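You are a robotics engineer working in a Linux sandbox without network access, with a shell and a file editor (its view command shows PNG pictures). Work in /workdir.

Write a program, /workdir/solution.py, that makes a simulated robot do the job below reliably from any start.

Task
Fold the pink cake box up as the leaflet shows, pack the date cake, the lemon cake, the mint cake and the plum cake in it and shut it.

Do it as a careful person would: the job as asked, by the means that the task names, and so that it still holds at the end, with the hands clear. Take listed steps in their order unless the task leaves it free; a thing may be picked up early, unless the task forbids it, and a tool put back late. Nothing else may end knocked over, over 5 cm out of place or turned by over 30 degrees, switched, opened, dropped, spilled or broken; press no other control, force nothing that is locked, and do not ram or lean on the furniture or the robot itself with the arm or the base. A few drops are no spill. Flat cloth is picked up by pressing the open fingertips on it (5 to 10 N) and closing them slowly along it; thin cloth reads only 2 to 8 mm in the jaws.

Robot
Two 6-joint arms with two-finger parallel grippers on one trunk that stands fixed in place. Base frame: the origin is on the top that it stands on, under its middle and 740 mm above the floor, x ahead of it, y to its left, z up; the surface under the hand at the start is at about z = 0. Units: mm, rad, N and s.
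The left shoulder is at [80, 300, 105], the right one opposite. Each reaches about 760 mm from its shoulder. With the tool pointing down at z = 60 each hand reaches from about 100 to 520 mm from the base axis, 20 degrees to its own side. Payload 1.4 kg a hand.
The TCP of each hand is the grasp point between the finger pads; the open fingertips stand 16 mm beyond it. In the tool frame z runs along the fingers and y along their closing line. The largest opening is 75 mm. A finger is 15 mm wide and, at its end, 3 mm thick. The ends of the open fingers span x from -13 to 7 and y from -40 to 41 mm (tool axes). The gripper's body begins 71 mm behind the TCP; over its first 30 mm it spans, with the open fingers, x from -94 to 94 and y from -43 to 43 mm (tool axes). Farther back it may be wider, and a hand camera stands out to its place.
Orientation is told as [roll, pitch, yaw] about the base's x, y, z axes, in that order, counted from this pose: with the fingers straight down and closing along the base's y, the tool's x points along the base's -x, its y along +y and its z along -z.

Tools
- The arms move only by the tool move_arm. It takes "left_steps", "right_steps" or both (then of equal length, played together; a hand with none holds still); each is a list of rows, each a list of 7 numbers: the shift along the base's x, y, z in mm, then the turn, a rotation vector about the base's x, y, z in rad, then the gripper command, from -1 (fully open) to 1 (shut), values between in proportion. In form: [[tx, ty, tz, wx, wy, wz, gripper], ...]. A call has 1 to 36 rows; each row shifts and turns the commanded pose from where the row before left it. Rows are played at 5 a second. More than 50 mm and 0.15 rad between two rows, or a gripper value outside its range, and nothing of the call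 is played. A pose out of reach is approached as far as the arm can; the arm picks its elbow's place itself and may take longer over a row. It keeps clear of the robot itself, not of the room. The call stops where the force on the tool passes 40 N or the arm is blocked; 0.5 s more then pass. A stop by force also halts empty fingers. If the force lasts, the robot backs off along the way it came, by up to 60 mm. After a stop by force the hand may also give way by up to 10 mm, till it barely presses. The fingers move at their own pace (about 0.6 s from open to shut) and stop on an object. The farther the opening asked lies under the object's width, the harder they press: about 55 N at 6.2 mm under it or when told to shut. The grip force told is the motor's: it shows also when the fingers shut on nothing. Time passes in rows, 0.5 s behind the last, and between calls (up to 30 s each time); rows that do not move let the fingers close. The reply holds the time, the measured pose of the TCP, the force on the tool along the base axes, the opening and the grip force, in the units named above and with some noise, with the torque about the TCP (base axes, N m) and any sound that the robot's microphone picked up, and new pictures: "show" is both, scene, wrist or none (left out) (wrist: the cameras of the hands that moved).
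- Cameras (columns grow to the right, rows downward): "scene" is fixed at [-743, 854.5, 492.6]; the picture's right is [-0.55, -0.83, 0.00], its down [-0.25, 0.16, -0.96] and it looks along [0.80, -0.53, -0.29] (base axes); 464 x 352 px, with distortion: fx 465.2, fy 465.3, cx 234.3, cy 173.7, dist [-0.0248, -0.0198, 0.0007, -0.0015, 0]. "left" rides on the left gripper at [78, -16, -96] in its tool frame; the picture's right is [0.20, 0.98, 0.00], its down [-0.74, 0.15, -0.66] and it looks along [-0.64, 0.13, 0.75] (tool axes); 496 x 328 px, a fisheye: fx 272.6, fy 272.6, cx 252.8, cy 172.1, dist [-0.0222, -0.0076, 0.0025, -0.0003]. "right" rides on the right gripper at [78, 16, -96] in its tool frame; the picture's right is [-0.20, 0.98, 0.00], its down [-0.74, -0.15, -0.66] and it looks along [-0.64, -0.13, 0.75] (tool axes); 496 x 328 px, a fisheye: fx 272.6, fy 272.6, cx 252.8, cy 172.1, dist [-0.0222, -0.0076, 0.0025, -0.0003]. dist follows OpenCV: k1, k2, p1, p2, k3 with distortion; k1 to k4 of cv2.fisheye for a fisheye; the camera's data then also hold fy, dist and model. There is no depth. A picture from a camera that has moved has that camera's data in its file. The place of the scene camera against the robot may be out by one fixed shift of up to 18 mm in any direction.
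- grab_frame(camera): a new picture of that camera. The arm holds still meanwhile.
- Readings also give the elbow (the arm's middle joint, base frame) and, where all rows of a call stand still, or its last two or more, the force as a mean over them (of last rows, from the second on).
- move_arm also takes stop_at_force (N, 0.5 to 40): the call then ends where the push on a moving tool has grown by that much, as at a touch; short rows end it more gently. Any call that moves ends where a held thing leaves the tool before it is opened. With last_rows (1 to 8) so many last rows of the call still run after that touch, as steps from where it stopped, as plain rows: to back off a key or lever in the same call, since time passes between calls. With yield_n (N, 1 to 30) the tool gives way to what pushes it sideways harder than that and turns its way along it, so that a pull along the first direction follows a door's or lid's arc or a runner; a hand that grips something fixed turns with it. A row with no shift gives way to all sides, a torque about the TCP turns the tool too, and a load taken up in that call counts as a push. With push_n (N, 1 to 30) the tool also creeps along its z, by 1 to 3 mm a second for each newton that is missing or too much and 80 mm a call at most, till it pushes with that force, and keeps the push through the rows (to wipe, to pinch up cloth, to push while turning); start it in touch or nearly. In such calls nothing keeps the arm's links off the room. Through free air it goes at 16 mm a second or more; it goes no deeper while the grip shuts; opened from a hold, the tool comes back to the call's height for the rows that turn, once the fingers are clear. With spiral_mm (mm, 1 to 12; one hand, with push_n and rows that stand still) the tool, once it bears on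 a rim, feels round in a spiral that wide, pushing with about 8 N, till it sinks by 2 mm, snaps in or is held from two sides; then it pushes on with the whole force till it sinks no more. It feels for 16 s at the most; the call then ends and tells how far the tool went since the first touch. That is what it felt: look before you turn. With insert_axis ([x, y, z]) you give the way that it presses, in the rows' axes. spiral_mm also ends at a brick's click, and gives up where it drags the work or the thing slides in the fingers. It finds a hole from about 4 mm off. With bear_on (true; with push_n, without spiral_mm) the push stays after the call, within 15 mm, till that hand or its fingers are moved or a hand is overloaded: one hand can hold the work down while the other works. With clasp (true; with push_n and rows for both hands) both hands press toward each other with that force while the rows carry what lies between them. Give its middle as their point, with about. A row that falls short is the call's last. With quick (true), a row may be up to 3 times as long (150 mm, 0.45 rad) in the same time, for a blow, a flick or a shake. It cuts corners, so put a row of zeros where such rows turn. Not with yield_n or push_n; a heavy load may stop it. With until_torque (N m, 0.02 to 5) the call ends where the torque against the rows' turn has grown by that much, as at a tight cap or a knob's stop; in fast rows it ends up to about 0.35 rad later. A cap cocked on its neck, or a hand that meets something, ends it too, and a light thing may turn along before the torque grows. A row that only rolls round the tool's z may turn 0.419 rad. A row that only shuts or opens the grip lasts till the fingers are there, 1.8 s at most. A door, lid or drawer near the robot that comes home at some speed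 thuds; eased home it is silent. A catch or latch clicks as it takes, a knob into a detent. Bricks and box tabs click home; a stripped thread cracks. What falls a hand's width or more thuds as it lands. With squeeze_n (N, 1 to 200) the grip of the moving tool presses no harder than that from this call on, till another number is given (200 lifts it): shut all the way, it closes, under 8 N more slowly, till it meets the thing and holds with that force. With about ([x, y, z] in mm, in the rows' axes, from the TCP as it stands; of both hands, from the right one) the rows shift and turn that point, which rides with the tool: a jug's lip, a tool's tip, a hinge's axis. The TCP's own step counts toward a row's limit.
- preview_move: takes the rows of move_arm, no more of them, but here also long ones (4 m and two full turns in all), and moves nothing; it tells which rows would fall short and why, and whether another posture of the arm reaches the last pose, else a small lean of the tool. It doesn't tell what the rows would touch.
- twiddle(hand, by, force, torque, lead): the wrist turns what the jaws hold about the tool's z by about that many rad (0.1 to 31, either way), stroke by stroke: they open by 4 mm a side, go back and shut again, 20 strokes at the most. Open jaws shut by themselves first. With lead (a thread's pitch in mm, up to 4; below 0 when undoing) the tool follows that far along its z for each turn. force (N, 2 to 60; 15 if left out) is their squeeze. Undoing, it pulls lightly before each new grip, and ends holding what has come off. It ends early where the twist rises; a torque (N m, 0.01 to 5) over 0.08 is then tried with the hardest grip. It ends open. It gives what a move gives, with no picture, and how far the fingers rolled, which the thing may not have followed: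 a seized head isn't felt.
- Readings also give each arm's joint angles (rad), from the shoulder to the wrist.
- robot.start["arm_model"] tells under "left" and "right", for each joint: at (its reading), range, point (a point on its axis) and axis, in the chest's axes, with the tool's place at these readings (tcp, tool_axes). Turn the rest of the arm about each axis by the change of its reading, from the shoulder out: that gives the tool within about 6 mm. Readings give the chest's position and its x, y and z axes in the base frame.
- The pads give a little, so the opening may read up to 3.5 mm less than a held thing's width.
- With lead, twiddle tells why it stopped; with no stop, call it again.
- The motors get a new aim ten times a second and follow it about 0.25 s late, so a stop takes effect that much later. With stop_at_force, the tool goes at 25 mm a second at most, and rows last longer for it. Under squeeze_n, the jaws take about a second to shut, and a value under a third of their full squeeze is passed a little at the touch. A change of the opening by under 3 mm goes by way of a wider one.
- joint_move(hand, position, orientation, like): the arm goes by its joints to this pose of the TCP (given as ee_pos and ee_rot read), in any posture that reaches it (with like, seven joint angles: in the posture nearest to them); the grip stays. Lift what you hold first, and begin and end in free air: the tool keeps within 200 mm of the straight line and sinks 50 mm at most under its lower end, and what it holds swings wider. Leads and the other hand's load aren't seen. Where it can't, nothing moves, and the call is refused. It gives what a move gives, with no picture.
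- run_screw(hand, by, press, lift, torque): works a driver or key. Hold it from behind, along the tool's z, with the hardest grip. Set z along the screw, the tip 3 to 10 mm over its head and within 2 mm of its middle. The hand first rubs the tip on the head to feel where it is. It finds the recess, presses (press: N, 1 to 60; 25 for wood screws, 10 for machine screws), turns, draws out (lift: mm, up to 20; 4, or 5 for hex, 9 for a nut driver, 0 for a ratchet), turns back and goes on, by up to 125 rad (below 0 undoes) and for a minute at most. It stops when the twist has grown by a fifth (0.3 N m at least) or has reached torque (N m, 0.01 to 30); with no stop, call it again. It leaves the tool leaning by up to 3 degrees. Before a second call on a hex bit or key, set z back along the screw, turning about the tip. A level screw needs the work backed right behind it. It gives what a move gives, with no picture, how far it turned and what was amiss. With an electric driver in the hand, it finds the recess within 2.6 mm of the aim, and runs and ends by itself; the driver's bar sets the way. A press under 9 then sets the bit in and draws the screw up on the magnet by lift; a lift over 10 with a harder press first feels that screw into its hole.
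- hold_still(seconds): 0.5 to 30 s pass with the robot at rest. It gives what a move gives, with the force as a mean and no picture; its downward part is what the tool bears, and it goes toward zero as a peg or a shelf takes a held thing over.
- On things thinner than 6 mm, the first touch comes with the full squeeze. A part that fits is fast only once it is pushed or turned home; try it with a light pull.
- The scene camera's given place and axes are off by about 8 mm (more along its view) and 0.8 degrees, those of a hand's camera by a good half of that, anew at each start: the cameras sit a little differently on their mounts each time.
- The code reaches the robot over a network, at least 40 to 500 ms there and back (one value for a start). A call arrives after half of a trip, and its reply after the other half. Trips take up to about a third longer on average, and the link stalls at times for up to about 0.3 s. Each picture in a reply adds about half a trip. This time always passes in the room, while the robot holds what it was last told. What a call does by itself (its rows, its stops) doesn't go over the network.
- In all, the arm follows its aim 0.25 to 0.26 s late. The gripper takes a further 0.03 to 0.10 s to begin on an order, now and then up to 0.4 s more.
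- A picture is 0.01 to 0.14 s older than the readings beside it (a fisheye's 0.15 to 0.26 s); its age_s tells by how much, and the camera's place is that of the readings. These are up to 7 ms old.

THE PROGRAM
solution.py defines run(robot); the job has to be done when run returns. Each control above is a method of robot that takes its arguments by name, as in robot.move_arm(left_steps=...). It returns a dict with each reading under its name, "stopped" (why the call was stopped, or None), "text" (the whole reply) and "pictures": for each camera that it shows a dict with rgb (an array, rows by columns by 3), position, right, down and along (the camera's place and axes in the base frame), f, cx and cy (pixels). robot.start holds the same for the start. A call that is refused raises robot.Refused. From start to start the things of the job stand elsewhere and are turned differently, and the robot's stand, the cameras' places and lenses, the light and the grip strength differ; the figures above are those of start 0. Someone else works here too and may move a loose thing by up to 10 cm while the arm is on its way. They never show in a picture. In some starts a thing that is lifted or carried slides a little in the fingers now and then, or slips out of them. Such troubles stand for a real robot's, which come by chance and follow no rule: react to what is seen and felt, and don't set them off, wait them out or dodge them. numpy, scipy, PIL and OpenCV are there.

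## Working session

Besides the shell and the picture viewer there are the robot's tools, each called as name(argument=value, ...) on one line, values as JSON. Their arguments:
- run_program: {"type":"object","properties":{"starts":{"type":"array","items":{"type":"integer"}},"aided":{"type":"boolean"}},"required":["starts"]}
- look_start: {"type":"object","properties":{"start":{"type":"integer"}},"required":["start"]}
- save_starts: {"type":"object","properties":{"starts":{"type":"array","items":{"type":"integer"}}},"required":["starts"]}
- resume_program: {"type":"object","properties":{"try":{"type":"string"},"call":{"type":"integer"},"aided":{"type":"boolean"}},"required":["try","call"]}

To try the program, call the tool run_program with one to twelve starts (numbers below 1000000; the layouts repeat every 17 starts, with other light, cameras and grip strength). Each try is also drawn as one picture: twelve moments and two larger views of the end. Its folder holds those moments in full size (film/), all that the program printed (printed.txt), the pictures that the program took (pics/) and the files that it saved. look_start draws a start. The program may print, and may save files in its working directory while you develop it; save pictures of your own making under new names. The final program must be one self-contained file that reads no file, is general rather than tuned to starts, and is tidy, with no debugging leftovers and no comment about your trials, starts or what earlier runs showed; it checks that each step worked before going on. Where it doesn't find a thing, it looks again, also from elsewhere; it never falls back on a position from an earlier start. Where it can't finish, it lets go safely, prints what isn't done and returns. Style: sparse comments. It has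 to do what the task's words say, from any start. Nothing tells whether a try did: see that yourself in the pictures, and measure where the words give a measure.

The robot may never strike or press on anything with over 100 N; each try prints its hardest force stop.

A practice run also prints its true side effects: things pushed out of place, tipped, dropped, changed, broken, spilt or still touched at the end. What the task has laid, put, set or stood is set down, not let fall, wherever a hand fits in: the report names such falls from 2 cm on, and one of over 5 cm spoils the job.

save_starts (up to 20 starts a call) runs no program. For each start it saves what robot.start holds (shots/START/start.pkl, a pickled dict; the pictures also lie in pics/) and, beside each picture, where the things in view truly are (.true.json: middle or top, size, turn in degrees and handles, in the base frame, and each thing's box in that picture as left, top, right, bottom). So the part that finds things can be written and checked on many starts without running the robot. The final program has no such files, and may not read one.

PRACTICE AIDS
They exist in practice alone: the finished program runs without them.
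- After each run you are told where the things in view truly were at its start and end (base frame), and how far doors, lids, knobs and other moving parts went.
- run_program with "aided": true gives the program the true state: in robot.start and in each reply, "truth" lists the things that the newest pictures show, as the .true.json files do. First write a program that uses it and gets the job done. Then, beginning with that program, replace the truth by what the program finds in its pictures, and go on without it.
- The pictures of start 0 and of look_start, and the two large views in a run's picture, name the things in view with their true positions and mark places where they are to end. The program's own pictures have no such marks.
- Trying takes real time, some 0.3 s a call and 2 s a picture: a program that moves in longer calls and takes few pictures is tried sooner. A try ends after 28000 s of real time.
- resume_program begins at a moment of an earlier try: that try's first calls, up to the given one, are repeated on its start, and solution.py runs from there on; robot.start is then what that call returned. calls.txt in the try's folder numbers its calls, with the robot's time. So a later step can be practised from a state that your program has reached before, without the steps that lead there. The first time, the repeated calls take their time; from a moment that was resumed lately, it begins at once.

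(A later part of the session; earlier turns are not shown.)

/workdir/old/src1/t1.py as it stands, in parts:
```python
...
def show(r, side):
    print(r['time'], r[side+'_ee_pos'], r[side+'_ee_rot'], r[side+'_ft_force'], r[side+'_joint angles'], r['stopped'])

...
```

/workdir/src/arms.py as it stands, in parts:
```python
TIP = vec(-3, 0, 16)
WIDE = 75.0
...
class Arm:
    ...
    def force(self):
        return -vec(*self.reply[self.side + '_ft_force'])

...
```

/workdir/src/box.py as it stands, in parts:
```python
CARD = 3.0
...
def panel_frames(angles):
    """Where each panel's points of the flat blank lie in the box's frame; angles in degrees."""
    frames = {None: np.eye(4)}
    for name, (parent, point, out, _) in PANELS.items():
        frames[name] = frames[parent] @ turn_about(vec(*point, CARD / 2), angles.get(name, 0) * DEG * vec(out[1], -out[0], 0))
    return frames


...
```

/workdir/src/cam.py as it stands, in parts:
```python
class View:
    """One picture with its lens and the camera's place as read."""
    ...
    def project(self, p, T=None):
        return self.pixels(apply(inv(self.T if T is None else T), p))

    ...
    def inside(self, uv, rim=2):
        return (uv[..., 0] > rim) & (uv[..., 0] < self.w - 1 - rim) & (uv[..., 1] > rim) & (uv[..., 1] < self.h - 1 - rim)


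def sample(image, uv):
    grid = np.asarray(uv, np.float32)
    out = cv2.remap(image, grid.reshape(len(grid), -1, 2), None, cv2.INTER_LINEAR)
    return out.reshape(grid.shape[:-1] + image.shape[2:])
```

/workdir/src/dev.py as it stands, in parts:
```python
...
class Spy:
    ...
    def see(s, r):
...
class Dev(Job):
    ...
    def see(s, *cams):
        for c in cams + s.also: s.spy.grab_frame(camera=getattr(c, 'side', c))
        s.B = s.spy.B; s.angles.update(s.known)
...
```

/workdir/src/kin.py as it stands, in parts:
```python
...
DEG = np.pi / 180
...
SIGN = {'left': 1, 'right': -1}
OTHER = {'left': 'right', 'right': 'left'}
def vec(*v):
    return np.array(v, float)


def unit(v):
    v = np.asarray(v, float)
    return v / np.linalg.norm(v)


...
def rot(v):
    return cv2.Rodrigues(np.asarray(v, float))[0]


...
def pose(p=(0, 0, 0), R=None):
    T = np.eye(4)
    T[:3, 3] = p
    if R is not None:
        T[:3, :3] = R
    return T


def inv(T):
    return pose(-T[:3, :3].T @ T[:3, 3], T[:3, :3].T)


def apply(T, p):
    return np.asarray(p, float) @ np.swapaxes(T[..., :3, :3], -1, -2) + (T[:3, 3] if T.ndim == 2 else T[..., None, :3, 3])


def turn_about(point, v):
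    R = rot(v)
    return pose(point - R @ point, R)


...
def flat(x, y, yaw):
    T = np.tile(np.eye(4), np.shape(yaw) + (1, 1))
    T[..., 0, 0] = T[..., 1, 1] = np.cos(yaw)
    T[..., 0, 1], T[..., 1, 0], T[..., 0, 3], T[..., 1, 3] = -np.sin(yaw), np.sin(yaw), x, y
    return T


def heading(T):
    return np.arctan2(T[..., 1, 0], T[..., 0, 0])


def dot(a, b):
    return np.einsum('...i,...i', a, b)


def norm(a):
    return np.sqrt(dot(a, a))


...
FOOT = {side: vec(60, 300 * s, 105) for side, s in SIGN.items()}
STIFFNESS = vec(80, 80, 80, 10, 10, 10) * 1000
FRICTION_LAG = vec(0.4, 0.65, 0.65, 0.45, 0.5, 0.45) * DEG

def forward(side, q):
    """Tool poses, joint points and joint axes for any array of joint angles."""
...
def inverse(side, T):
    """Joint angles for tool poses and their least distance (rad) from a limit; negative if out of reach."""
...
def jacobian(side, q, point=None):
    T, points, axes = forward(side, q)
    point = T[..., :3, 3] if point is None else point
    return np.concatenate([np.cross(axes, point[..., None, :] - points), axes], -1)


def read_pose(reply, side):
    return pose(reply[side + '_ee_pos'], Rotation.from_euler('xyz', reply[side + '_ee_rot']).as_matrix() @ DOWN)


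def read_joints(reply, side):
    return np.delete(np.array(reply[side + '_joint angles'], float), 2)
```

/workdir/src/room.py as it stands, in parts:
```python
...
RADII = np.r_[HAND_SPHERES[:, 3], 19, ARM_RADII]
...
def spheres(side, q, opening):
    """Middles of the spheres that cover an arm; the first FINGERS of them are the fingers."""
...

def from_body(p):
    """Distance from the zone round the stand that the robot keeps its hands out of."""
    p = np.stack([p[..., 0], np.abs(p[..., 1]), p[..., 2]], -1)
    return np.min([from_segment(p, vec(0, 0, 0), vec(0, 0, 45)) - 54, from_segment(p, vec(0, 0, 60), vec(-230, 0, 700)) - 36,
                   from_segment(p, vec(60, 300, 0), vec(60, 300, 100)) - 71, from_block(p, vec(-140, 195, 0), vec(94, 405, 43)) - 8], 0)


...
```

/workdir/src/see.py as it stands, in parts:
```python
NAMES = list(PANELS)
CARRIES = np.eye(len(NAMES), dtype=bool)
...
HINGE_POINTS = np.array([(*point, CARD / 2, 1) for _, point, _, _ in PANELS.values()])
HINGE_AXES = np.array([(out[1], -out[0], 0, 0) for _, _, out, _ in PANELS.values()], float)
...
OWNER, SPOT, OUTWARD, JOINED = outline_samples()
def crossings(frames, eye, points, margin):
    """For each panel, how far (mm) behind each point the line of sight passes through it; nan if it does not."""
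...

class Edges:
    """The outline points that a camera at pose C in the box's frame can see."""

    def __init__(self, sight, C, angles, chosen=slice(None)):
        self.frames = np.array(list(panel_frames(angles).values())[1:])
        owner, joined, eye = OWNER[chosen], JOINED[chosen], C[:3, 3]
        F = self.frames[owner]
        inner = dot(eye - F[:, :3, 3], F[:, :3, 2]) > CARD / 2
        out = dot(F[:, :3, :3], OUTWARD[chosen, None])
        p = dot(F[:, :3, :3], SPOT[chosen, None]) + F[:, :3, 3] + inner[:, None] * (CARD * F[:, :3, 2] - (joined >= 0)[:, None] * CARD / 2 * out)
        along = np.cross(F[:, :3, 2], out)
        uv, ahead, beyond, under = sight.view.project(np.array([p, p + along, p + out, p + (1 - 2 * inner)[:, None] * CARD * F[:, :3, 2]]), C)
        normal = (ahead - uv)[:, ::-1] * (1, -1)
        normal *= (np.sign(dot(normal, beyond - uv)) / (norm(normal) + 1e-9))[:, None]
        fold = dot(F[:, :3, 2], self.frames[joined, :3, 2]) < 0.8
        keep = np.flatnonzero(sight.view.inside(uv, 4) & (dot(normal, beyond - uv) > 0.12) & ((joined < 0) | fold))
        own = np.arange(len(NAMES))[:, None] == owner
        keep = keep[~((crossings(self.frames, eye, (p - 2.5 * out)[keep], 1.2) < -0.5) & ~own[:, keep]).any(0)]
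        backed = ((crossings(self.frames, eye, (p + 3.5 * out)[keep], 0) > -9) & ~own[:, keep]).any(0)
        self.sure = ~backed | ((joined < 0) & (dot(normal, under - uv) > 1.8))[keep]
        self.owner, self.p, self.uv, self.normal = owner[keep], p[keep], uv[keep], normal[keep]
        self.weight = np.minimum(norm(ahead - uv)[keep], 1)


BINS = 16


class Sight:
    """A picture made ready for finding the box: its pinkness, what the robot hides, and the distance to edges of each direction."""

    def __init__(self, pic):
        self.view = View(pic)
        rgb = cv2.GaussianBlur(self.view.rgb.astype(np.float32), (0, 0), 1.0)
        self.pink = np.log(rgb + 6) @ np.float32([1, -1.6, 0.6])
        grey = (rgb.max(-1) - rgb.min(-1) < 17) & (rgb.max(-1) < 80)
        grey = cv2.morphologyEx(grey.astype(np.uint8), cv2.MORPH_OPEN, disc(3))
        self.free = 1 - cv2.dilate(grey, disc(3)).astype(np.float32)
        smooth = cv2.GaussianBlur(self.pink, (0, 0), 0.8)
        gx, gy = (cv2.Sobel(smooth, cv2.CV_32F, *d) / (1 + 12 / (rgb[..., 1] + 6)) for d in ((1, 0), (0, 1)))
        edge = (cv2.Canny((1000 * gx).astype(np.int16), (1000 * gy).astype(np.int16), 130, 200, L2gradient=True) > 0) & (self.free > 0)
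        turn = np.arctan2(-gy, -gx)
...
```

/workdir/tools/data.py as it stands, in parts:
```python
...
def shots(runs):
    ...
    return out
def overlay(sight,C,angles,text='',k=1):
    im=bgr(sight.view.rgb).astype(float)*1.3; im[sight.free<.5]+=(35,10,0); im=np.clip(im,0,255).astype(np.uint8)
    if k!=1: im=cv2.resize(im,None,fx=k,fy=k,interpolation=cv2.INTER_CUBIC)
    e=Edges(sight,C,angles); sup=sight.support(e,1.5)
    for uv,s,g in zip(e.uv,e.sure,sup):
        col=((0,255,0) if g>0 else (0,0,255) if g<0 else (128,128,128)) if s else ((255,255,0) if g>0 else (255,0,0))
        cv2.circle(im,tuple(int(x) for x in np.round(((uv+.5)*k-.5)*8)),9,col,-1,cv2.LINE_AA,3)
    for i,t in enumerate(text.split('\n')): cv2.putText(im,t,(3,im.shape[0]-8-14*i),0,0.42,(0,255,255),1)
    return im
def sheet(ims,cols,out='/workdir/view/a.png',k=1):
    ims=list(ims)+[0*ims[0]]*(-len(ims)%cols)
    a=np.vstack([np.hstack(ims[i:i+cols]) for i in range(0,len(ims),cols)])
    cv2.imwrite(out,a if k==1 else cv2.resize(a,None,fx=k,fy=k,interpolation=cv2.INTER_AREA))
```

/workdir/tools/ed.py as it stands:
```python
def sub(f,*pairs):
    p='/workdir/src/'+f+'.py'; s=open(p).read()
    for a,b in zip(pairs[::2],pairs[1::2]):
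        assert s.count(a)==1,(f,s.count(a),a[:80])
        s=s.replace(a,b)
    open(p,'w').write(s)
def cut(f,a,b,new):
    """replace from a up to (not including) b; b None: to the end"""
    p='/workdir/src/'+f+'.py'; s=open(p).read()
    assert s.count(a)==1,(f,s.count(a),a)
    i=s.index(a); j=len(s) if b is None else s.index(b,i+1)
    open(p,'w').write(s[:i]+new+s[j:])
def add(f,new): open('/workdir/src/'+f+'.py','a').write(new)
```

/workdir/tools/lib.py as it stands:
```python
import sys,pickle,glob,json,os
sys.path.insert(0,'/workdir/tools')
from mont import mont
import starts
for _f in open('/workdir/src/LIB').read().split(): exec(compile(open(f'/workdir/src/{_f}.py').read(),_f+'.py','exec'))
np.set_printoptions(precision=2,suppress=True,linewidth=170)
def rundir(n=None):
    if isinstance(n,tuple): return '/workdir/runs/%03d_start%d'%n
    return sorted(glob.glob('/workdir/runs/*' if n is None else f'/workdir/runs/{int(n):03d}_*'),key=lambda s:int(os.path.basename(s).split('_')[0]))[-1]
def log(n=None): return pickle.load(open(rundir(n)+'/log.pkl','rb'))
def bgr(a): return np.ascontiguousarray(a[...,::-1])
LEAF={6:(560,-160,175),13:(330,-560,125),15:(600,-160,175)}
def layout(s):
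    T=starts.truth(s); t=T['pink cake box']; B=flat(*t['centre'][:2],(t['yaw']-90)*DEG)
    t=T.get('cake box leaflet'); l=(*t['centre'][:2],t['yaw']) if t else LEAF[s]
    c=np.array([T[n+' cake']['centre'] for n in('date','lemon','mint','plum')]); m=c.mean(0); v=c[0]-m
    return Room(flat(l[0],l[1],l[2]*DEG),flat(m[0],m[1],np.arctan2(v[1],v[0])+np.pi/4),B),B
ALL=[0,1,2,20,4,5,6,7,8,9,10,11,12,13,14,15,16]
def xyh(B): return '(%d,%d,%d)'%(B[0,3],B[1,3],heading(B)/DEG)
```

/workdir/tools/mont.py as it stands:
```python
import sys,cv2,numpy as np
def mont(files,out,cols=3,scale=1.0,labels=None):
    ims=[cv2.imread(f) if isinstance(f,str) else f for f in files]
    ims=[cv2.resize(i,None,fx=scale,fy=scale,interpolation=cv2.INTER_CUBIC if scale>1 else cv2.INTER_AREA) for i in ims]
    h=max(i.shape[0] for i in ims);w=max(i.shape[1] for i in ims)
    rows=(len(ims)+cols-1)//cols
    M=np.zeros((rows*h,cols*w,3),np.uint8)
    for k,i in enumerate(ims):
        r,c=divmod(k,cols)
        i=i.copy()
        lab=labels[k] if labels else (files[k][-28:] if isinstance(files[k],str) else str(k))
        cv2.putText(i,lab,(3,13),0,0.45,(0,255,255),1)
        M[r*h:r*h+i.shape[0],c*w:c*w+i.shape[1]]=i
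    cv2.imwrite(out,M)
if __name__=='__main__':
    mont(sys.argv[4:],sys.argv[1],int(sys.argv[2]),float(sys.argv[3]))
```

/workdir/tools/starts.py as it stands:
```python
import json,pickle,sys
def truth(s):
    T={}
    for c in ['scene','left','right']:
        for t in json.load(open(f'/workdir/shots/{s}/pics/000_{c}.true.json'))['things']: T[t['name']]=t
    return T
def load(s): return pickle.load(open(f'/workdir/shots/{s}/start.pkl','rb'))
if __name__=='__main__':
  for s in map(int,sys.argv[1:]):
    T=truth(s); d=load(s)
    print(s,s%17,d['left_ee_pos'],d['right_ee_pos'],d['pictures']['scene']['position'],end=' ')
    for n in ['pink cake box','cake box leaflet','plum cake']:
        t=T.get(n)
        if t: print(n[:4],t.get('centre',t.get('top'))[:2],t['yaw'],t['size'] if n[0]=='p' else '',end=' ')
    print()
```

View /workdir/view/a.png

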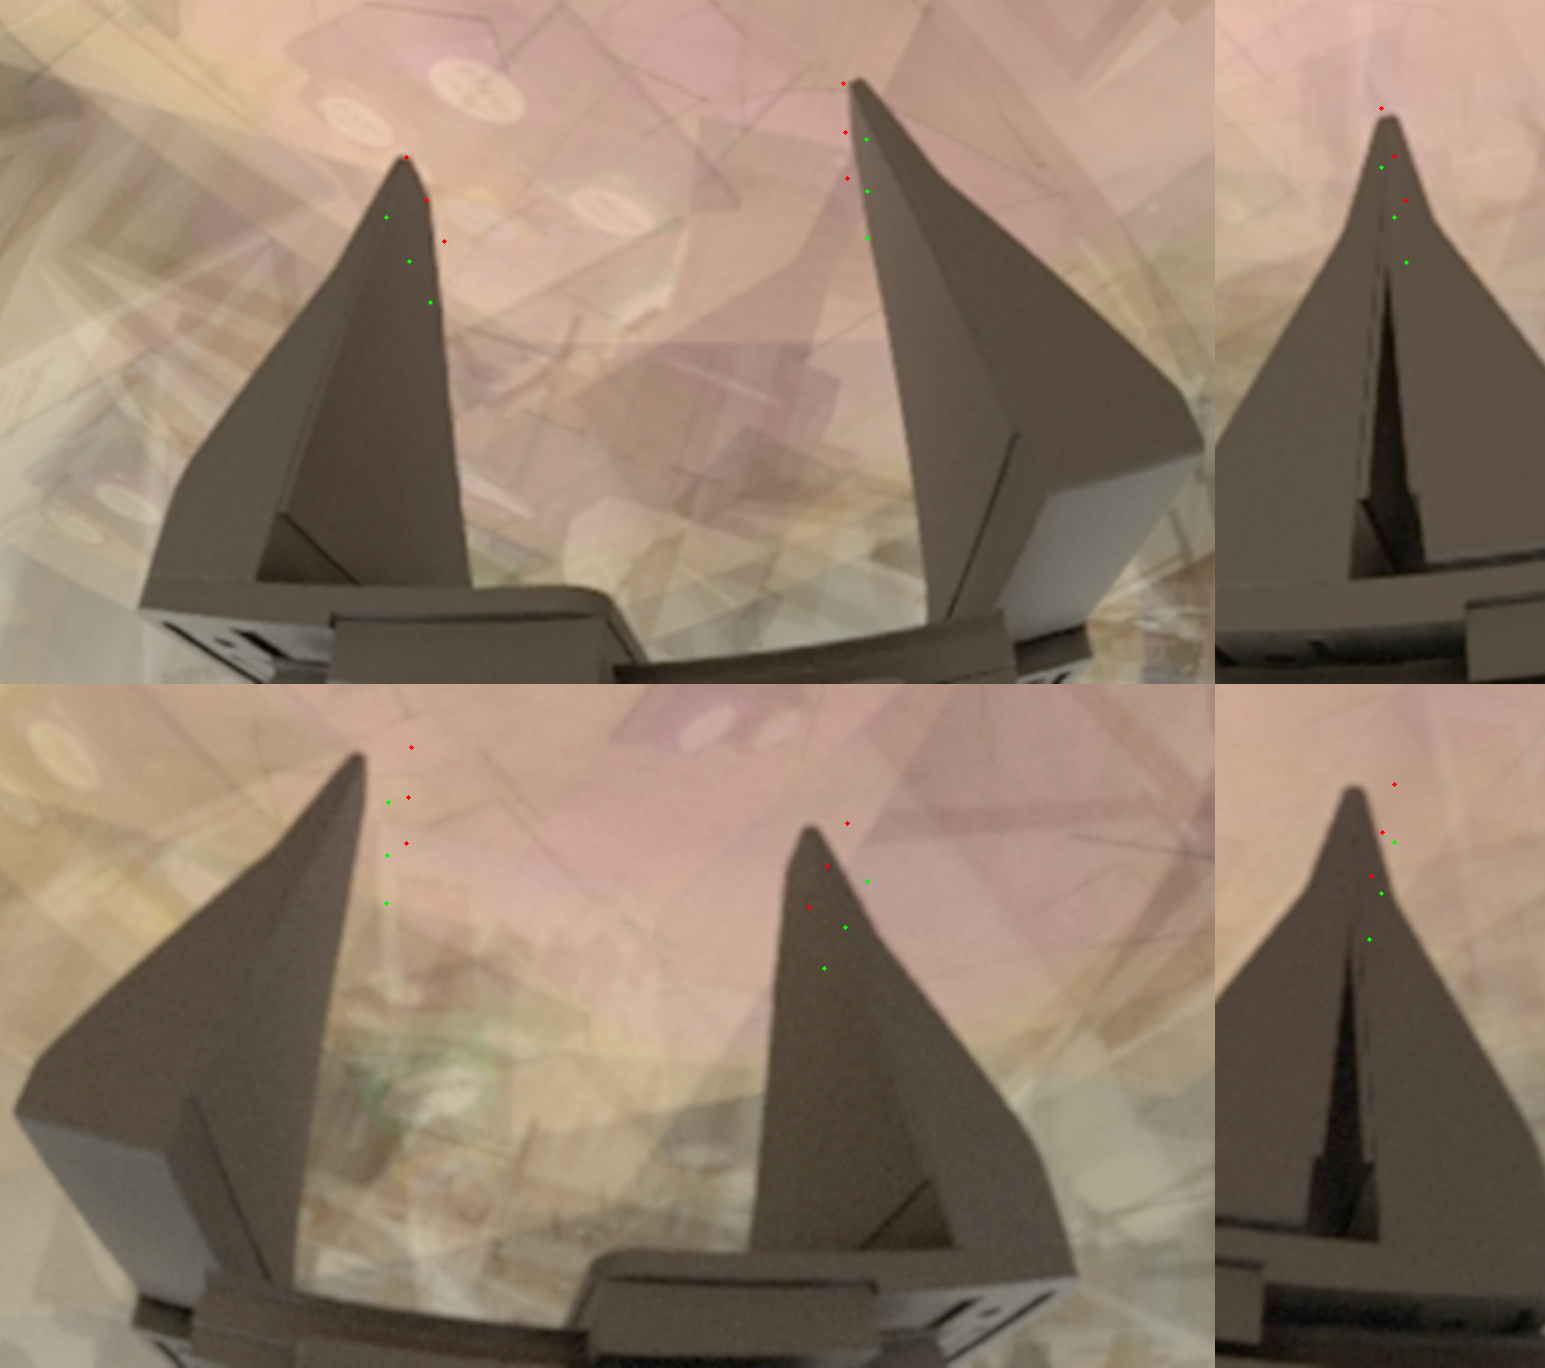

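```bash
cd /workdir && cat > /tmp/c.py <<'E'
exec(open('/workdir/tools/lib.py').read()); exec(open('/workdir/tools/data.py').read())
S=[s for s in pickle.load(open('/tmp/S.pkl','rb')) if s['n']!=47]
def mount(st,side):
    d=starts.load(st); return inv(read_pose(d,side))@View(d['pictures'][side]).T, View(d['pictures'][side])
for st in 0,5,9: M,v=mount(st,'right'); print(M[:3].ravel(),v.f,v.c)
M,v=mount(9,'right')
obs={'tip':[(-1,75,403,156),(1,75,857,78)],'knee':[(-1,75,335,272),(1,75,942,178),(-1,0,1347,228),(1,0,1435,220)],'c1':[(-1,75,183,475),(1,75,1180,395)],'notch':[(-1,75,283,514),(1,75,1017,433),(-1,0,1362,498),(1,0,1418,492)],'c2':[(1,75,1205,448),(-1,75,160,530)]}
for k,o in obs.items():
    f=lambda p:np.concatenate([v.project(vec(p[0],s*(op/2+p[1]),p[2]),M)-((u+.5)/3-.5+(45 if op else 195-405),(w+.5)/3-.5+100) for s,op,u,w in o])
    r=least_squares(f,vec(0,3,-10)); print(k,r.x,r.fun)
data=[]
for st in 1,5,9:
  for side in SIGN:
    data.append((st,side,[(o,np.mean([s['pic']['rgb'].mean(-1) for s in S if s['start']==st and s['side']==side and abs(s['r'][side+'_opening']-o)<.5],0).astype(np.float32)) for o in (75,0)]))
for st in [0,2,4,6,7,8,10,11,12,13,14,15,16,17,20,30,37]:
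    for side in SIGN: data.append((st,side,[(75,starts.load(st)['pictures'][side]['rgb'].mean(-1).astype(np.float32))]))
pickle.dump(data,open('/tmp/fing.pkl','wb'))
E
python3 /tmp/c.py
```

```text
[ -0.2   -0.74  -0.64  78.37   0.98  -0.15  -0.13  16.08  -0.    -0.66   0.75 -96.74] [272.6 272.6] [252.8 172.1]
[ -0.2   -0.74  -0.64  78.07   0.98  -0.15  -0.13  15.88   0.    -0.66   0.76 -96.62] [272.6 272.6] [252.8 172.1]
[ -0.21  -0.74  -0.64  78.03   0.98  -0.15  -0.14  16.33   0.    -0.66   0.75 -96.31] [272.6 272.6] [252.8 172.1]
tip [ 2.21  2.86 18.71] [ 0.01  0.07 -0.01 -0.07]
knee [  4.19   6.89 -11.72] [ 0.24 -0.43 -3.24 -0.23 -3.77  2.11 -0.76 -0.28]
c1 [ -9.76  35.21 -43.45] [-0.19  7.31 -1.66 -6.01]
notch [  4.14   3.66 -53.9 ] [-0.09 -0.56 -4.33  0.94 -4.72  0.49 -0.51  0.25]
c2 [ -5.19  32.21 -55.18] [-1.49 -4.76 -0.49  5.94]
```

```bash
cd /workdir && cat > /tmp/c.py <<'E'
exec(open('/workdir/tools/lib.py').read()); exec(open('/workdir/tools/data.py').read())
data=pickle.load(open('/tmp/fing.pkl','rb'))
def mount(st,side):
    d=starts.load(st); return inv(read_pose(d,side))@View(d['pictures'][side]).T, View(d['pictures'][side])
P0=np.array([(5,0,16),(5,3,16),(4.5,7,-12),(-3,32,-47),(-11,0,16),(-50,3,-45)],float)
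SEG=[(0,1,np.linspace(.4,.6,3)),(1,2,np.linspace(.15,.85,7)),(2,3,np.linspace(.1,.85,8)),(4,5,np.linspace(.15,.9,8))]
def pts(P,o):
    out=[]
    for f in 1,-1:
        Q=(P+Y*o/2)*(1,f,1)
        for i,(a,b,t) in enumerate(SEG[:4 if o else 3]):
            for s in t: out.append((Q[a]+s*(Q[b]-Q[a]),unit(Q[b]-Q[a])*f*(-1 if i==3 else 1)))
    return np.array(out).transpose(1,0,2)
def proj(v,M,m,p,d):
    C=pose(m[:3])@turn_about(M[:3,3],m[3:]*DEG)@M
    uv=v.project(p,C); t=v.project(p+d,C)-uv; n=t[:,::-1]*(1,-1); return uv,n/norm(n)[:,None]
cams=[]
for st,side,ims in data:
    M,v=mount(st,side); p,d=pts(P0,75); uv,n=proj(v,M,np.zeros(6),p,d); L=np.log(cv2.GaussianBlur(ims[0][1],(0,0),1.5)+5)
    g=np.array(list(product(*[np.arange(-12,12.1,1.2)]*3))); U=v.project(p-g[:,None],M)
    sc=np.clip(sample(L,U+3*n)-sample(L,U-3*n),-.3,.5).mean(1); k=sc.argmax()
    if sc[k]>.25: cams.append(dict(st=st,side=side,ims=ims,M=M,v=v,m=np.r_[g[k],0,0,0]))
P=P0.copy()
for it in range(4):
    obs=[]
    for c in cams:
        for o,im in c['ims']:
            uv,n=proj(c['v'],c['M'],c['m'],*pts(P,o)); s=np.arange(-6,6.01,.25); G=cv2.GaussianBlur(im,(0,0),.8)
            pr=sample(G,uv[:,None]+(s[:,None]+.7)*n[:,None])-sample(G,uv[:,None]+(s[:,None]-.7)*n[:,None])
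            obs.append((cams.index(c) if False else [id(x) for x in cams].index(id(c)),o,uv+s[pr.argmax(1)][:,None]*n,n,pr.max(1)>6))
    def f(z):
        P=z[:18].reshape(6,3); m=z[18:].reshape(-1,6); pd={o:pts(P,o) for o in(0,75)}
        r=[dot(proj(cams[i]['v'],cams[i]['M'],m[i],*pd[o])[0]-t,n)*ok for i,o,t,n,ok in obs]
        return np.concatenate(r+[(m/(3,3,3,.35,.35,.35)).ravel()*.6,((P-P0)/[[3,.3,.3],[3,1,.3],[5,5,5],[9,9,1],[3,1,.3],[20,5,1]]).ravel()])
    r=least_squares(f,np.r_[P.ravel(),np.ravel([c['m'] for c in cams])],loss='soft_l1',f_scale=.7,max_nfev=8)
    P=r.x[:18].reshape(6,3)
    for c,m in zip(cams,r.x[18:].reshape(-1,6)): c['m']=m
    print(np.median(np.abs(r.fun)),P.ravel())
for c in cams[:10]: print(c['st'],c['side'],c['m'])
m=np.array([c['m'] for c in cams]); print(len(m),m.mean(0),m.std(0),np.abs(m).max(0))
E
python3 /tmp/c.py
```

```text
0.19179558634578414 [  4.06   0.    16.06   6.65   1.78  13.4    7.62   6.31 -15.28   6.63  23.92 -54.61  -4.94  -1.08  14.73 -52.51   1.31 -43.86]
0.13505367706966773 [  5.6   -0.22  15.89   7.2    1.58  15.19   7.53   6.19 -12.27   7.83  20.42 -47.08  -1.13  -1.69  16.66 -56.51   1.62 -44.9 ]
0.1259044132661836 [  6.39  -0.08  15.81   7.27   1.57  15.43   7.49   6.2  -11.7    7.64  20.82 -47.04  -2.04  -1.67  15.86 -57.36   1.72 -44.89]
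0.1105331012612884 [  6.72  -0.01  15.97   7.16   1.61  15.88   7.36   6.21 -10.98   7.52  21.17 -47.06  -3.12  -1.54  15.98 -58.49   1.88 -45.  ]
1 left [ 1.03  5.15  2.49 -0.6  -0.09  0.04]
1 right [-3.18 -0.32 -2.55 -0.06 -0.03 -0.47]
5 left [-2.97  2.28 12.84 -0.12  0.14 -0.1 ]
5 right [-5.06 -0.35  1.04 -0.16 -0.82 -0.52]
9 left [ 1.28  1.77 -1.83  0.08  0.15 -0.16]
9 right [ 0.47 -2.05  3.3  -0.34  0.09 -0.38]
0 right [-5.2  -0.46  5.56 -0.13 -0.3   0.  ]
2 left [-6.95  5.07 14.27  0.2   0.28 -0.04]
2 right [-0.98 -2.75  3.82 -0.77  0.29  0.38]
4 left [-3.79 -2.5   7.16  0.01 -0.02 -0.16]
38 [-0.76  0.36  2.78 -0.08  0.01 -0.1 ] [3.51 2.65 5.19 0.35 0.32 0.2 ] [ 7.61  5.15 14.27  0.98  0.82  0.52]
```

```bash
cd /workdir && python3 - <<'E'
s=open('/tmp/c.py').read()
s=s.replace("def mount(","""S=[s for s in pickle.load(open('/tmp/S.pkl','rb')) if s['n']!=47]
for st,side,ims in data[:6]:
    D=[s for s in S if s['start']==st and s['side']==side and 30<s['r'][side+'_opening']<50]; print([s['r'][side+'_opening'] for s in D])
    ims[1]=(round(np.mean([s['r'][side+'_opening'] for s in D]),1),np.mean([s['pic']['rgb'].mean(-1) for s in D],0).astype(np.float32))
def mount(""",1).replace("for o in(0,75)}","for o in {x[1] for x in obs}}").replace("P0=np.array([(5,0,16),(5,3,16),(4.5,7,-12),(-3,32,-47),(-11,0,16),(-50,3,-45)],float)","P0=np.array([(7,0,16),(7,2.6,16),(7.3,7.2,-11),(7.5,22,-47),(-3,0,16),(-58,3,-45)],float)").replace("max_nfev=8","max_nfev=20,x_scale='jac'")
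open('/tmp/c.py','w').write(s)
E
python3 /tmp/c.py
```

```text
[40.0, 40.0, 40.0, 40.0, 40.0]
[40.0, 40.0, 40.0, 40.0, 40.0]
[39.9, 39.9, 39.9, 39.9, 39.9]
[39.9, 39.9, 39.9, 39.9, 39.9]
[40.2, 40.2, 40.2, 40.2, 40.2]
[40.2, 40.2, 40.2, 40.2, 40.2]
0.13308615744795843 [  6.16   0.    15.99   6.56   2.71  16.01   6.59   7.48 -11.01   6.85  22.41 -47.32  -4.24  -0.64  16.01 -60.22   2.94 -45.03]
0.11376431140268961 [  5.92   0.    15.98   6.6    2.63  16.02   6.64   7.43 -11.31   6.77  22.29 -47.02  -3.86  -0.71  16.   -59.98   2.95 -45.  ]
0.10010371629037257 [  5.88   0.    15.97   6.63   2.61  16.02   6.64   7.43 -11.29   6.86  22.17 -47.01  -3.97  -0.66  16.01 -59.74   2.9  -45.01]
0.11456119074112502 [  5.83   0.    15.98   6.64   2.61  16.02   6.64   7.42 -11.3    6.79  22.24 -47.    -3.97  -0.66  16.   -59.71   2.89 -45.01]
1 left [ 2.17  4.53 -0.15 -0.7  -0.06 -0.07]
1 right [-2.15  0.23 -5.29 -0.04  0.01 -0.42]
5 left [-1.81  1.88 10.43 -0.12  0.15 -0.12]
5 right [-4.04  0.1  -1.83 -0.19 -0.76 -0.5 ]
9 left [ 2.7   1.18 -4.75  0.05  0.14 -0.23]
9 right [ 1.66 -1.45  0.58 -0.28  0.14 -0.33]
0 right [-4.   -0.08  2.75 -0.11 -0.27 -0.05]
2 left [-6.03  4.83 11.88  0.21  0.34  0.  ]
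2 right [ 0.46 -2.38  1.55 -0.69  0.16  0.33]
4 left [-2.61 -3.22  4.8  -0.13 -0.08 -0.18]
38 [ 0.48  0.37  0.08 -0.09  0.02 -0.11] [3.65 2.65 5.29 0.34 0.34 0.19] [ 9.46  5.11 11.88  0.97  1.11  0.5 ]
```

```bash
cd /workdir && python3 - <<'E'
exec(open('tools/ed.py').read())
cut('kin',"def read_joints",None,'''def sag(side, q):
    """How far the hand's weight bends the joints beyond their readings."""
    return jacobian(side, q, apply(forward(side, q)[0], vec(-40, 0, -125)))[:, 2] * -14 * UNREAD_GIVE / STIFFNESS


def climb(score, start, spread, rounds=9, tries=400, keep=12):
    """Random search that narrows round by round; score takes rows of values and the width of the search (1 at first)."""
    rng, pool = np.random.default_rng(0), np.atleast_2d(start)
    for width in 0.62 ** np.arange(rounds):
        pool = np.vstack([pool, rng.choice(pool, tries) + rng.normal(size=(tries, pool.shape[1])) * spread * width])
        scores = score(pool, width)
        pool = pool[np.argsort(-scores)[:keep]]
    return pool[0], scores.max()
''')
sub('kin',"FRICTION_LAG =","UNREAD_GIVE = 0.115\nFRICTION_LAG =")
cut('see',"class Edges:",None,'''class Edges:
    """The outline points that a camera at pose C can see."""

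    def __init__(self, sight, C, B, angles):
        self.frames = B @ np.array(list(panel_frames(angles).values())[1:])
        R, origin, eye, cut = self.frames[OWNER, :3, :3], self.frames[OWNER, :3, 3], C[:3, 3], JOINED < 0
        up, out = R[:, :, 2], dot(R, OUTWARD[:, None])
        inner = (dot(eye - origin, up) > CARD / 2)[:, None]
        p = dot(R, SPOT[:, None]) + origin + inner * CARD * (up - ~cut[:, None] * out / 2)
        uv, ahead, beyond, under = sight.view.project(np.array([p, p + np.cross(up, out), p + out, p + (1 - 2 * inner) * CARD * up]), C)
        normal = (ahead - uv)[:, ::-1] * (1, -1)
        normal *= (np.sign(dot(normal, beyond - uv)) / (norm(normal) + 1e-9))[:, None]
        fold = dot(up, self.frames[JOINED, :3, 2]) < 0.8
        keep = np.flatnonzero(sight.shows(uv, norm(p - eye)) & (dot(normal, beyond - uv) > 0.12) & (cut | fold))
        other = np.arange(len(NAMES))[:, None] != OWNER
        keep = keep[~((crossings(self.frames, eye, (p - 2.5 * out)[keep], 1.2) < -0.5) & other[:, keep]).any(0)]
        backed = ((crossings(self.frames, eye, (p + 3.5 * out)[keep], 0.8) > -9) & other[:, keep]).any(0)
        self.sure = ~backed | (cut & (dot(normal, under - uv) > 1.8) & (p[:, 2] > 7))[keep]
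        self.owner, self.p, self.uv, self.normal = OWNER[keep], p[keep], uv[keep], normal[keep]
        self.weight = np.minimum(norm(ahead - uv)[keep], 1)


# A finger's outline in the tool's frame, y counted from its pad: the edges that the camera sees, then its root and rail
FINGER = np.array([(5.8, 0, 16), (6.6, 2.6, 16), (6.6, 7.4, -11.3), (6.8, 22.2, -47), (-59.7, 2.9, -45), (-4, -0.7, 16), (7, 24, -59), (-70, 24, -60), (-70, 2, -60)])
RAIL = np.array([(-27, y, -63) for y in range(-90, 91, 30)] + [(-27, y, -110) for y in range(90, -91, -30)], float)


def finger_outlines(opening):
    return [(FINGER + Y * opening / 2) * (1, f, 1) for f in (1, -1)]


def camera_seat(views, mount):
    """Where a hand's camera truly sits, told by its open fingers, and how plainly they show."""
    grey = cv2.GaussianBlur(np.mean([view.rgb.mean(-1) for view in views], 0).astype(np.float32), (0, 0), 0.8)
    lines = [(F[k], F[k + 1], f, n) for F, f in zip(finger_outlines(WIDE), (1, -1)) for k, n in ((0, 3), (1, 9), (2, 8), (4, 8))]
    p = np.vstack([np.linspace(a, b, n + 2)[1:-1] for a, b, _, n in lines])
    along = np.vstack([np.tile(f * unit(b - a), (n, 1)) for a, b, f, n in lines])
    normal = (views[0].project(p + along, mount) - views[0].project(p, mount))[:, ::-1] * (1, -1)

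    def contrast(x, width):
        uv = views[0].project(p + x[:, None, :3] + np.cross(x[:, None, 3:], p), mount)
        outer, inner = (sample(grey, uv + s * (1.5 + 5 * width) * normal / norm(normal)[:, None]) for s in (1, -1))
        return np.tanh((outer - inner) / grey.mean() * 1.5).mean(-1) - 15 * dot(x[:, 3:], x[:, 3:])

    x, plain = climb(contrast, np.zeros(6), (5, 4, 7, 0.006, 0.006, 0.006), 10, 2000, 30)
    return inv(pose(x[:3], rot(x[3:]))) @ mount, plain


class Sight:
    """A hand camera's picture made ready for finding things: its pinkness, and how far it sees past the robot."""

    def __init__(self, view, side, q, seat, opening, balls):
        self.view, self.side, self.q, self.seat = view, side, q, seat
        self.rgb = cv2.GaussianBlur(view.rgb.astype(np.float32), (0, 0), 1.0)
        self.pink = np.log(self.rgb + 6) @ np.float32([1, -1.6, 0.6])
        rays = view.rays(np.stack(np.meshgrid(np.arange(2, view.w + 2, 4), np.arange(2, view.h + 2, 4)), -1))
        ahead = rays @ balls[:, :3].T
        hit = (ahead > 0) & (dot(balls[:, :3], balls[:, :3]) - ahead ** 2 < (balls[:, 3] + 3) ** 2)
        self.range = np.where(hit, ahead - balls[:, 3], 1e4).min(-1).astype(np.float32)
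        for points in *finger_outlines(opening), RAIL:
            hull = cv2.convexHull(np.round(view.project(points, seat) / 4 - 0.5).astype(np.int32))
            cv2.polylines(cv2.fillConvexPoly(self.range, hull, 0), [hull], True, 0, 2)

    def shows(self, uv, distance):
        u, v = np.moveaxis(np.clip(uv, 0, (self.view.w - 1, self.view.h - 1)).astype(int) // 4, -1, 0)
        return self.view.inside(uv, 4) & (self.range[v, u] > distance)

    def offsets(self, edges, reach):
        """How far along its normal each outline point finds its edge, and how plain (0 to 1) that is."""
        steps = np.arange(-reach - 3, reach + 4.0)
        line = edges.uv[:, None] + steps[:, None] * edges.normal[:, None]
        aside = edges.normal[:, None, ::-1] * (1.5, -1.5)
        level = sum(sample(self.pink, line + s * aside) for s in (-1, 0, 1)) / 3
        drop = (level[:, :-4] + level[:, 1:-3] - level[:, 3:-1] - level[:, 4:]) / 2
        drop = np.where(edges.sure[:, None], drop, np.abs(drop))
        peak = (drop[:, 1:-1] >= np.maximum(drop[:, :-2], drop[:, 2:])) & self.shows(line[:, 3:-3], 1)
        plain = peak * np.clip((drop[:, 1:-1] - 0.04) / 0.08, 0, 1)
        i, k = np.arange(len(line)), ((plain + peak * drop[:, 1:-1]) / (1 + (steps[3:-3] / reach) ** 2)).argmax(1)
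        a, b, c = drop[i, k], drop[i, k + 1], drop[i, k + 2]
        return steps[k + 3] + np.clip(0.5 * (c - a) / np.maximum(2 * b - a - c, 1e-4), -1, 1), plain[i, k]


CREASES = slice(3, 2 + len(NAMES))
JOINTS = {side: slice(CREASES.stop + 12 * i, CREASES.stop + 12 * (i + 1)) for i, side in enumerate(SIGN)}
JOINT_OFFSET, JOINT_PLAY = vec(0.7, 1.4, 1.4, 2.2, 1.8, 1.8), vec(0.2, 0.12, 0.15, 0.25, 0.25, 0.3)


class Belief:
    """A Kalman filter over the box's place, its creases' angles and each arm's lasting and passing joint offsets (mm, degrees)."""

    def __init__(self):
        self.x = np.zeros(JOINTS['right'].stop)
        self.P = np.diag(np.r_[40, 40, 10, np.full(len(NAMES) - 1, 0.3), np.tile(np.r_[JOINT_OFFSET, JOINT_PLAY], 2)] ** 2)
        self.postures = dict.fromkeys(SIGN, np.zeros(6))

    @staticmethod
    def box(x):
        return flat(x[0], x[1], x[2] * DEG), dict(zip(NAMES, np.r_[0, x[CREASES]]))

    def offsets(self, side, x=None):
        return (self.x if x is None else x)[JOINTS[side]].reshape(2, 6).sum(0) * DEG

    def doubt(self, name):
        return np.sqrt(np.diag(self.P)[2 + NAMES.index(name)])

    def expect(self, name, angle, doubt):
        k = 2 + NAMES.index(name)
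        self.P[k] = self.P[:, k] = 0
        self.x[k], self.P[k, k] = angle, doubt ** 2

    def stir(self, shift, B=None):
        self.P[:3, :3] += np.diag(vec(shift, shift, shift / 3) ** 2)
        if B is not None:
            self.x[:3] = B[0, 3], B[1, 3], heading(B) / DEG

    def refine(self, sight, x, firmness, reaches):
        """Gauss-Newton from x: the state, its information, its score and the share of the sure outline that was found."""
        for reach in reaches:
            T, points, axes = forward(sight.side, sight.q + self.offsets(sight.side, x))
            edges = Edges(sight, T @ sight.seat, *self.box(x))
            if len(edges.p) < 4:
                return x, firmness, -99.0, 0.0
            miss, plain = sight.offsets(edges, reach)
            slope = dot(sight.view.project(edges.p + 0.1 * np.eye(3)[:, None], T @ sight.seat) - edges.uv, edges.normal).T / 0.1
            points = np.vstack([dot(edges.frames, HINGE_POINTS[:, None])[:, :3], points])
            axes = np.vstack([Z, dot(edges.frames, HINGE_AXES[:, None])[1:, :3], -axes])
            swing = (np.cross(edges.p, slope) @ axes.T + slope @ np.cross(points, axes).T) * DEG
            J = np.zeros((len(miss), len(x)))
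            J[:, :CREASES.stop] = np.hstack([slope[:, :2], swing[:, :-6] * CARRIES.T[edges.owner]])
            J[:, JOINTS[sight.side]] = np.tile(swing[:, -6:], 2)
            step = np.zeros(len(x))
            for scale in reach, reach / 2, reach / 3:
                w = plain * edges.weight * np.where(edges.sure, 0.5, 0.12) / (1 + ((miss - J @ step) / max(scale, 1.5)) ** 2) ** 2
                H = J.T @ (J * w[:, None]) + firmness
                step = np.linalg.solve(H, J.T @ (w * miss) - firmness @ (x - self.x))
            x = x + step
        found = plain * np.exp(-0.5 * (miss / 1.5) ** 2)
        score = np.where(edges.sure, 1.7 * found - 0.7, 0.6 * found - 0.15) @ edges.weight - (x - self.x) @ firmness @ (x - self.x) / 3
        return x, H, score, (found * edges.sure) @ edges.weight / (edges.sure @ edges.weight + 4)

    def update(self, sight, thorough=False):
        """Fits the box to a picture from many starts; returns the share of its outline that was found."""
        play = np.arange(len(self.x))[JOINTS[sight.side]][6:]
        fade = np.ones(len(self.x))
        fade[play] = 0.7 * np.exp(-norm(sight.q - self.postures[sight.side]))
        self.x, self.P, self.postures[sight.side] = self.x * fade, self.P * fade * fade[:, None], sight.q
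        self.P[play, play] += (1 - fade[play] ** 2) * JOINT_PLAY ** 2
        firmness, doubt, rng = np.linalg.inv(self.P), np.sqrt(np.diag(self.P)), np.random.default_rng(0)
        fits = [self.refine(sight, self.x, firmness, (20, 10, 5, 3))]
        for _ in range(1 + (doubt[CREASES].max() > 5)):
            starts = np.tile(max(fits, key=lambda fit: fit[2])[0], (int(min(4 + doubt[0] ** 2 / 12, 150)), 1))
            starts[:, :3] = self.x[:3] + rng.normal(size=(len(starts), 3)) * (doubt[:3] + (3, 3, 1))
            fits += [self.refine(sight, x, firmness, (30, 20, 10, 5, 3)) for x in starts]
            for k in np.flatnonzero(doubt[CREASES] > 5) + CREASES.start:
                best = max(fits, key=lambda fit: fit[2])[0]
                for angle in np.arange(max(self.x[k] - 3 * doubt[k], min(self.x[k] - 10, 0)), min(self.x[k] + 3 * doubt[k], 150), 9):
                    fits.append(self.refine(sight, np.r_[best[:k], angle, best[k + 1:]], firmness, (10, 5, 3)))
        scores = np.array([fit[2] for fit in fits])
        x, H, _, share = self.refine(sight, fits[scores.argmax()][0], firmness, (3, 3))
        if share > 0.55:
            rivals = np.average([(fit[0] - x) ** 2 for fit in fits], 0, np.exp((scores - scores.max()) / 1.2))
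            self.x, self.P = x, np.linalg.inv(H) + np.diag(rivals * (np.arange(len(x)) < CREASES.stop))
        return share
''')
sub('see',", thorough=False","")
E
echo "kin cam box arms room see plan ways hands job" > src/LIB
python3 - <<'E'
s=open('/workdir/tools/data.py').read()
s=s[:s.index('def overlay')]+'''def overlay(sight,bel,text='',k=1):
    im=bgr(sight.view.rgb).astype(float); im*=120/np.median(im.max(-1)); m=cv2.resize(sight.range,im.shape[1::-1],interpolation=cv2.INTER_NEAREST)<900; im[m]+=(35,10,0); im=np.clip(im,0,255).astype(np.uint8)
    if k!=1: im=cv2.resize(im,None,fx=k,fy=k,interpolation=cv2.INTER_CUBIC)
    e=Edges(sight,forward(sight.side,sight.q+bel.offsets(sight.side))[0]@sight.seat,*bel.box(bel.x))
    if len(e.p):
      miss,plain=sight.offsets(e,3); sup=plain*np.exp(-.5*(miss/1.5)**2)>.4
      for uv,s,g in zip(e.uv,e.sure,sup):
        col=((0,255,0) if g else (0,0,255)) if s else ((255,255,0) if g else (255,0,0))
        cv2.circle(im,tuple(int(x) for x in np.round(((uv+.5)*k-.5)*8)),9,col,-1,cv2.LINE_AA,3)
    for i,t in enumerate(text.split('\\n')): cv2.putText(im,t,(3,im.shape[0]-8-14*i),0,0.42,(0,255,255),1)
    return im
'''+s[s.index('def sheet'):]
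open('/workdir/tools/data.py','w').write(s)
E
cat >> src/room.py <<'E'
E
python3 - <<'E'
exec(open('/workdir/tools/ed.py').read())
sub('room',"def from_body(p):",'''STAND_BALLS = np.vstack([np.linspace((0, 0, 0, 46), (0, 0, 40, 40), 3), np.linspace((0, 0, 60, 26), (-115, 0, 380, 26), 10)]
                        + [np.linspace((*foot[:2], 0, 55), (*foot, 50), 3) for foot in FOOT.values()])


def from_body(p):''')
E
cat > /tmp/a.py <<'E'
exec(open('/workdir/tools/lib.py').read()); exec(open('/workdir/tools/data.py').read())
import time
S0=shots([(66,1),(66,5),(66,9)]); M={}; seat={}
for st in 5,9,1:
  for side in SIGN:
    d=starts.load(st); M[side]=inv(read_pose(d,side))@View(d['pictures'][side]).T
    V=[View(s['pic']) for s in S0 if s['start']==st and s['side']==side and s['r'][side+'_opening']>74]
    for vs in V[1:2],V[2:3],V:
        seat[side],pl=camera_seat(vs,M[side]); print(st,side,apply(M[side]@inv(seat[side]),TIP),round(pl,2),end=' | ')
    print()
def sight_of(s,bel):
    v=View(s['pic']); side=s['side']; q=inverse(side,v.T@inv(M[side]))[0]; q=q+sag(side,q); o=OTHER[side]
    C=forward(side,q+bel.offsets(side))[0]@seat[side]
    balls=np.vstack([np.c_[spheres(o,inverse(o,read_pose(s['r'],o))[0]+bel.offsets(o),s['r'][o+'_opening']),RADII],STAND_BALLS]); balls[:,:3]=apply(inv(C),balls[:,:3])
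    return Sight(v,side,q,seat[side],s['r'][side+'_opening'],balls)
bel=Belief(); bel.stir(0,S0[0]['B']@flat(30,-30,.15))
for i,s in enumerate([s for s in S0 if s['start']==1][::4]):
    t=time.time(); sh=bel.update(sight_of(s,bel)); print(s['side'],round(sh,2),bel.x[:3],bel.offsets(s['side'])/DEG,round(time.time()-t,2))
pickle.dump((M,seat,bel.x,bel.P),open('/tmp/cal.pkl','wb'))
E
python3 /tmp/a.py
```

```text
5 left [-1.83 -2.39  6.16] 0.66 | 5 left [-1.41 -2.13  5.32] 0.77 | 5 left [-1.39 -2.24  5.27] 0.78 | 
5 right [ 2.97 -0.93 18.15] 0.74 | 5 right [ 2.83 -1.2  18.35] 0.72 | 5 right [ 2.62 -1.21 18.86] 0.77 | 
9 left [-6.41 -1.24 21.73] 0.67 | 9 left [-6.16 -1.39 21.09] 0.89 | 9 left [-5.91 -1.49 20.44] 0.82 | 
9 right [-5.05  0.31 16.3 ] 0.53 | 9 right [-4.84  0.46 15.44] 0.8 | 9 right [-4.65  0.41 14.97] 0.72 | 
1 left [-5.2  -6.07 16.7 ] 0.7 | 1 left [-4.94 -5.96 16.23] 0.72 | 1 left [-4.95 -5.93 16.25] 0.72 | 
1 right [-0.58 -0.84 20.93] 0.66 | 1 right [-0.68 -1.08 21.43] 0.62 | 1 right [-0.66 -0.91 21.13] 0.69 | 
left 0.92 [320.58 194.29  13.39] [-0.03 -0.6  -0.52  0.01  1.16  0.33] 1.47
left 0.9 [314.67 194.91  13.72] [-0.04 -0.94  0.35  0.29  1.15  0.53] 0.1
left 0.9 [315.61 194.96  13.58] [ 0.06 -0.92  0.1  -0.04  1.25  0.3 ] 0.06
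left 0.88 [315.34 195.8   13.59] [ 0.01 -0.98  0.41  0.08  1.53  0.25] 0.08
left 0.88 [315.19 195.7   13.65] [ 0.05 -0.99  0.43  0.21  1.16  0.19] 0.08
left 0.89 [315.22 195.46  13.54] [-0.01 -1.04  0.38  0.23  1.07  0.23] 0.06
right 0.9 [314.93 194.83  13.42] [-0.23  0.49 -0.31  1.44  1.94  1.26] 0.07
right 0.9 [314.54 193.64  13.08] [0.17 0.08 0.2  0.53 2.43 2.55] 0.08
right 0.89 [314.33 193.3   13.08] [-0.19  0.4  -0.14  0.9   2.3   2.23] 0.07
right 0.9 [314.48 193.67  13.21] [0.07 0.34 0.04 0.61 2.09 2.  ] 0.09
right 0.89 [314.28 193.11  13.12] [-0.1   0.31  0.16  0.59  2.31  2.25] 0.08
right 0.89 [314.26 193.07  13.12] [-0.03  0.22 -0.09  0.75  2.32  1.84] 0.07
```

```bash
cd /workdir && cat >> tools/data.py <<'E'
def sight_of(s,bel):
    v=View(s['pic']); side=s['side']; q=inverse(side,v.T@inv(M[side]))[0]; q=q+sag(side,q); o=OTHER[side]
    C=forward(side,q+bel.offsets(side))[0]@seat[side]
    balls=np.vstack([np.c_[spheres(o,inverse(o,read_pose(s['r'],o))[0]+bel.offsets(o),s['r'][o+'_opening']),RADII],STAND_BALLS]); balls[:,:3]=apply(inv(C),balls[:,:3])
    return Sight(v,side,q,seat[side],s['r'][side+'_opening'],balls)
E
cat > /tmp/a.py <<'E'
exec(open('/workdir/tools/lib.py').read()); exec(open('/workdir/tools/data.py').read())
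import time
M,seat,x0,P0=pickle.load(open('/tmp/cal.pkl','rb'))
S=shots(range(39,66)); rng=np.random.default_rng(0); ims=[]; prev=None; E=[]; PE=[]; t=time.time()
for s in S:
    ch=[k for k in NAMES[1:] if prev and prev['run']==s['run'] and abs(prev['angles'][k]-s['angles'][k])>4]; prev=s
    if norm(vec(*s['r'][s['side']+'_ft_force']))>5.5: continue
    bel=Belief(); bel.x,bel.P=x0.copy(),P0.copy(); bel.stir(6,s['B']@flat(*rng.normal(size=3)*(5,5,.03)))
    for k in NAMES[1:]:
        a=s['angles'][k]; d=30 if k in ch else 1 if abs(a)<1.5 else 3
        bel.expect(k,max(a+rng.normal()*d*.6,min(a,0)),d)
    sight=sight_of(s,bel); sh=bel.update(sight); B,a=bel.box(bel.x); D=inv(s['B'])@B
    err={k:(round(s['angles'][k]),round(a[k]-s['angles'][k]),round(bel.doubt(k),1)) for k in ch}; E+=list(err.values()); PE.append((*D[:2,3],heading(D)/DEG,sh))
    bad={k:v for k,v in err.items() if abs(v[1])>4+2.5*v[2]}
    if sh<=.55 or bad or norm(D[:2,3])>8:
        txt=f"{s['run']} {s['n']} {sh:.2f} {xyh(D)} {bad}".replace('np.float64',''); print(txt); ims.append(overlay(sight,bel,txt))
E=np.array(E); print(len(PE),time.time()-t,np.percentile(np.abs(PE),[10,50,90],0)); print(len(E),np.percentile(np.abs(E[:,1:]),[50,75,90,97],0))
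pickle.dump(ims,open('/tmp/ims.pkl','wb')); sheet(ims[::max(1,len(ims)//12)][:12],3)
E
python3 /tmp/a.py
```

```text
40 54 0.63 (-10,-12,0) {}
40 94 0.39 (-2,-1,0) {}
41 54 0.55 (-10,-13,0) {}
42 49 0.57 (-8,-18,2) {}
42 102 0.73 (2,0,0) {'bear-': (160, 20, (0.6))}
45 110 0.84 (-1,8,0) {}
45 140 0.66 (13,4,1) {'front': (94, 43, (2.2)), 'fear+': (98, 16, (2.5)), 'fear-': (98, 21, (4.2))}
45 179 0.62 (-1,5,0) {'fear+': (133, -42, (11.0)), 'side-': (48, -62, (8.3))}
46 87 0.41 (-3,0,-1) {}
46 89 0.87 (3,1,0) {'bear+': (100, 83, (3.8))}
46 130 0.81 (-1,0,1) {'top': (28, 72, (22.8))}
46 132 0.60 (-3,0,0) {'front': (34, 57, (13.7))}
46 149 0.54 (-1,1,0) {}
46 151 0.50 (-1,-3,1) {}
47 144 0.85 (4,-9,0) {}
48 69 0.51 (-5,-1,0) {}
48 75 0.52 (0,0,0) {}
48 77 0.15 (1,7,-1) {}
50 65 0.54 (1,0,0) {}
50 76 0.89 (2,4,0) {'side-': (82, -11, (0.6))}
50 107 0.83 (4,1,0) {'side+': (67, -38, (8.4))}
50 136 0.56 (-9,-11,0) {}
50 161 0.73 (-4,0,0) {'fear-': (95, -14, (0.7))}
54 159 0.66 (-4,11,0) {}
58 217 0.70 (-3,7,0) {'bear-': (78, 106, (35.7))}
58 226 0.59 (-2,1,0) {'back': (-6, -13, (1.5)), 'lid': (4, 20, (1.9)), 'bear-': (140, -17, (2.7))}
58 250 0.79 (-3,0,0) {'wing+': (97, 112, (12.8))}
60 294 0.89 (-7,6,0) {}
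61 326 0.85 (-5,4,0) {'lid': (36, 11, (1.2))}
61 328 0.53 (0,12,2) {}
61 339 0.79 (4,-1,0) {'lid': (65, 11, (1.1))}
63 335 0.79 (0,2,0) {'bear-': (146, 37, (10.8))}
63 372 0.84 (-4,0,0) {'lid': (35, 11, (1.2))}
63 375 0.68 (-1,-3,0) {'lid': (22, -10, (1.8))}
64 375 0.72 (-7,4,0) {}
64 386 0.71 (-8,1,0) {}
323 87.28873944282532 [[0.31 0.32 0.07 0.66]
 [2.07 1.73 0.36 0.82]
 [4.81 4.59 0.96 0.89]]
240 [[ 2.    2.95]
 [10.   13.18]
 [21.1  30.  ]
 [54.79 30.1 ]]
```

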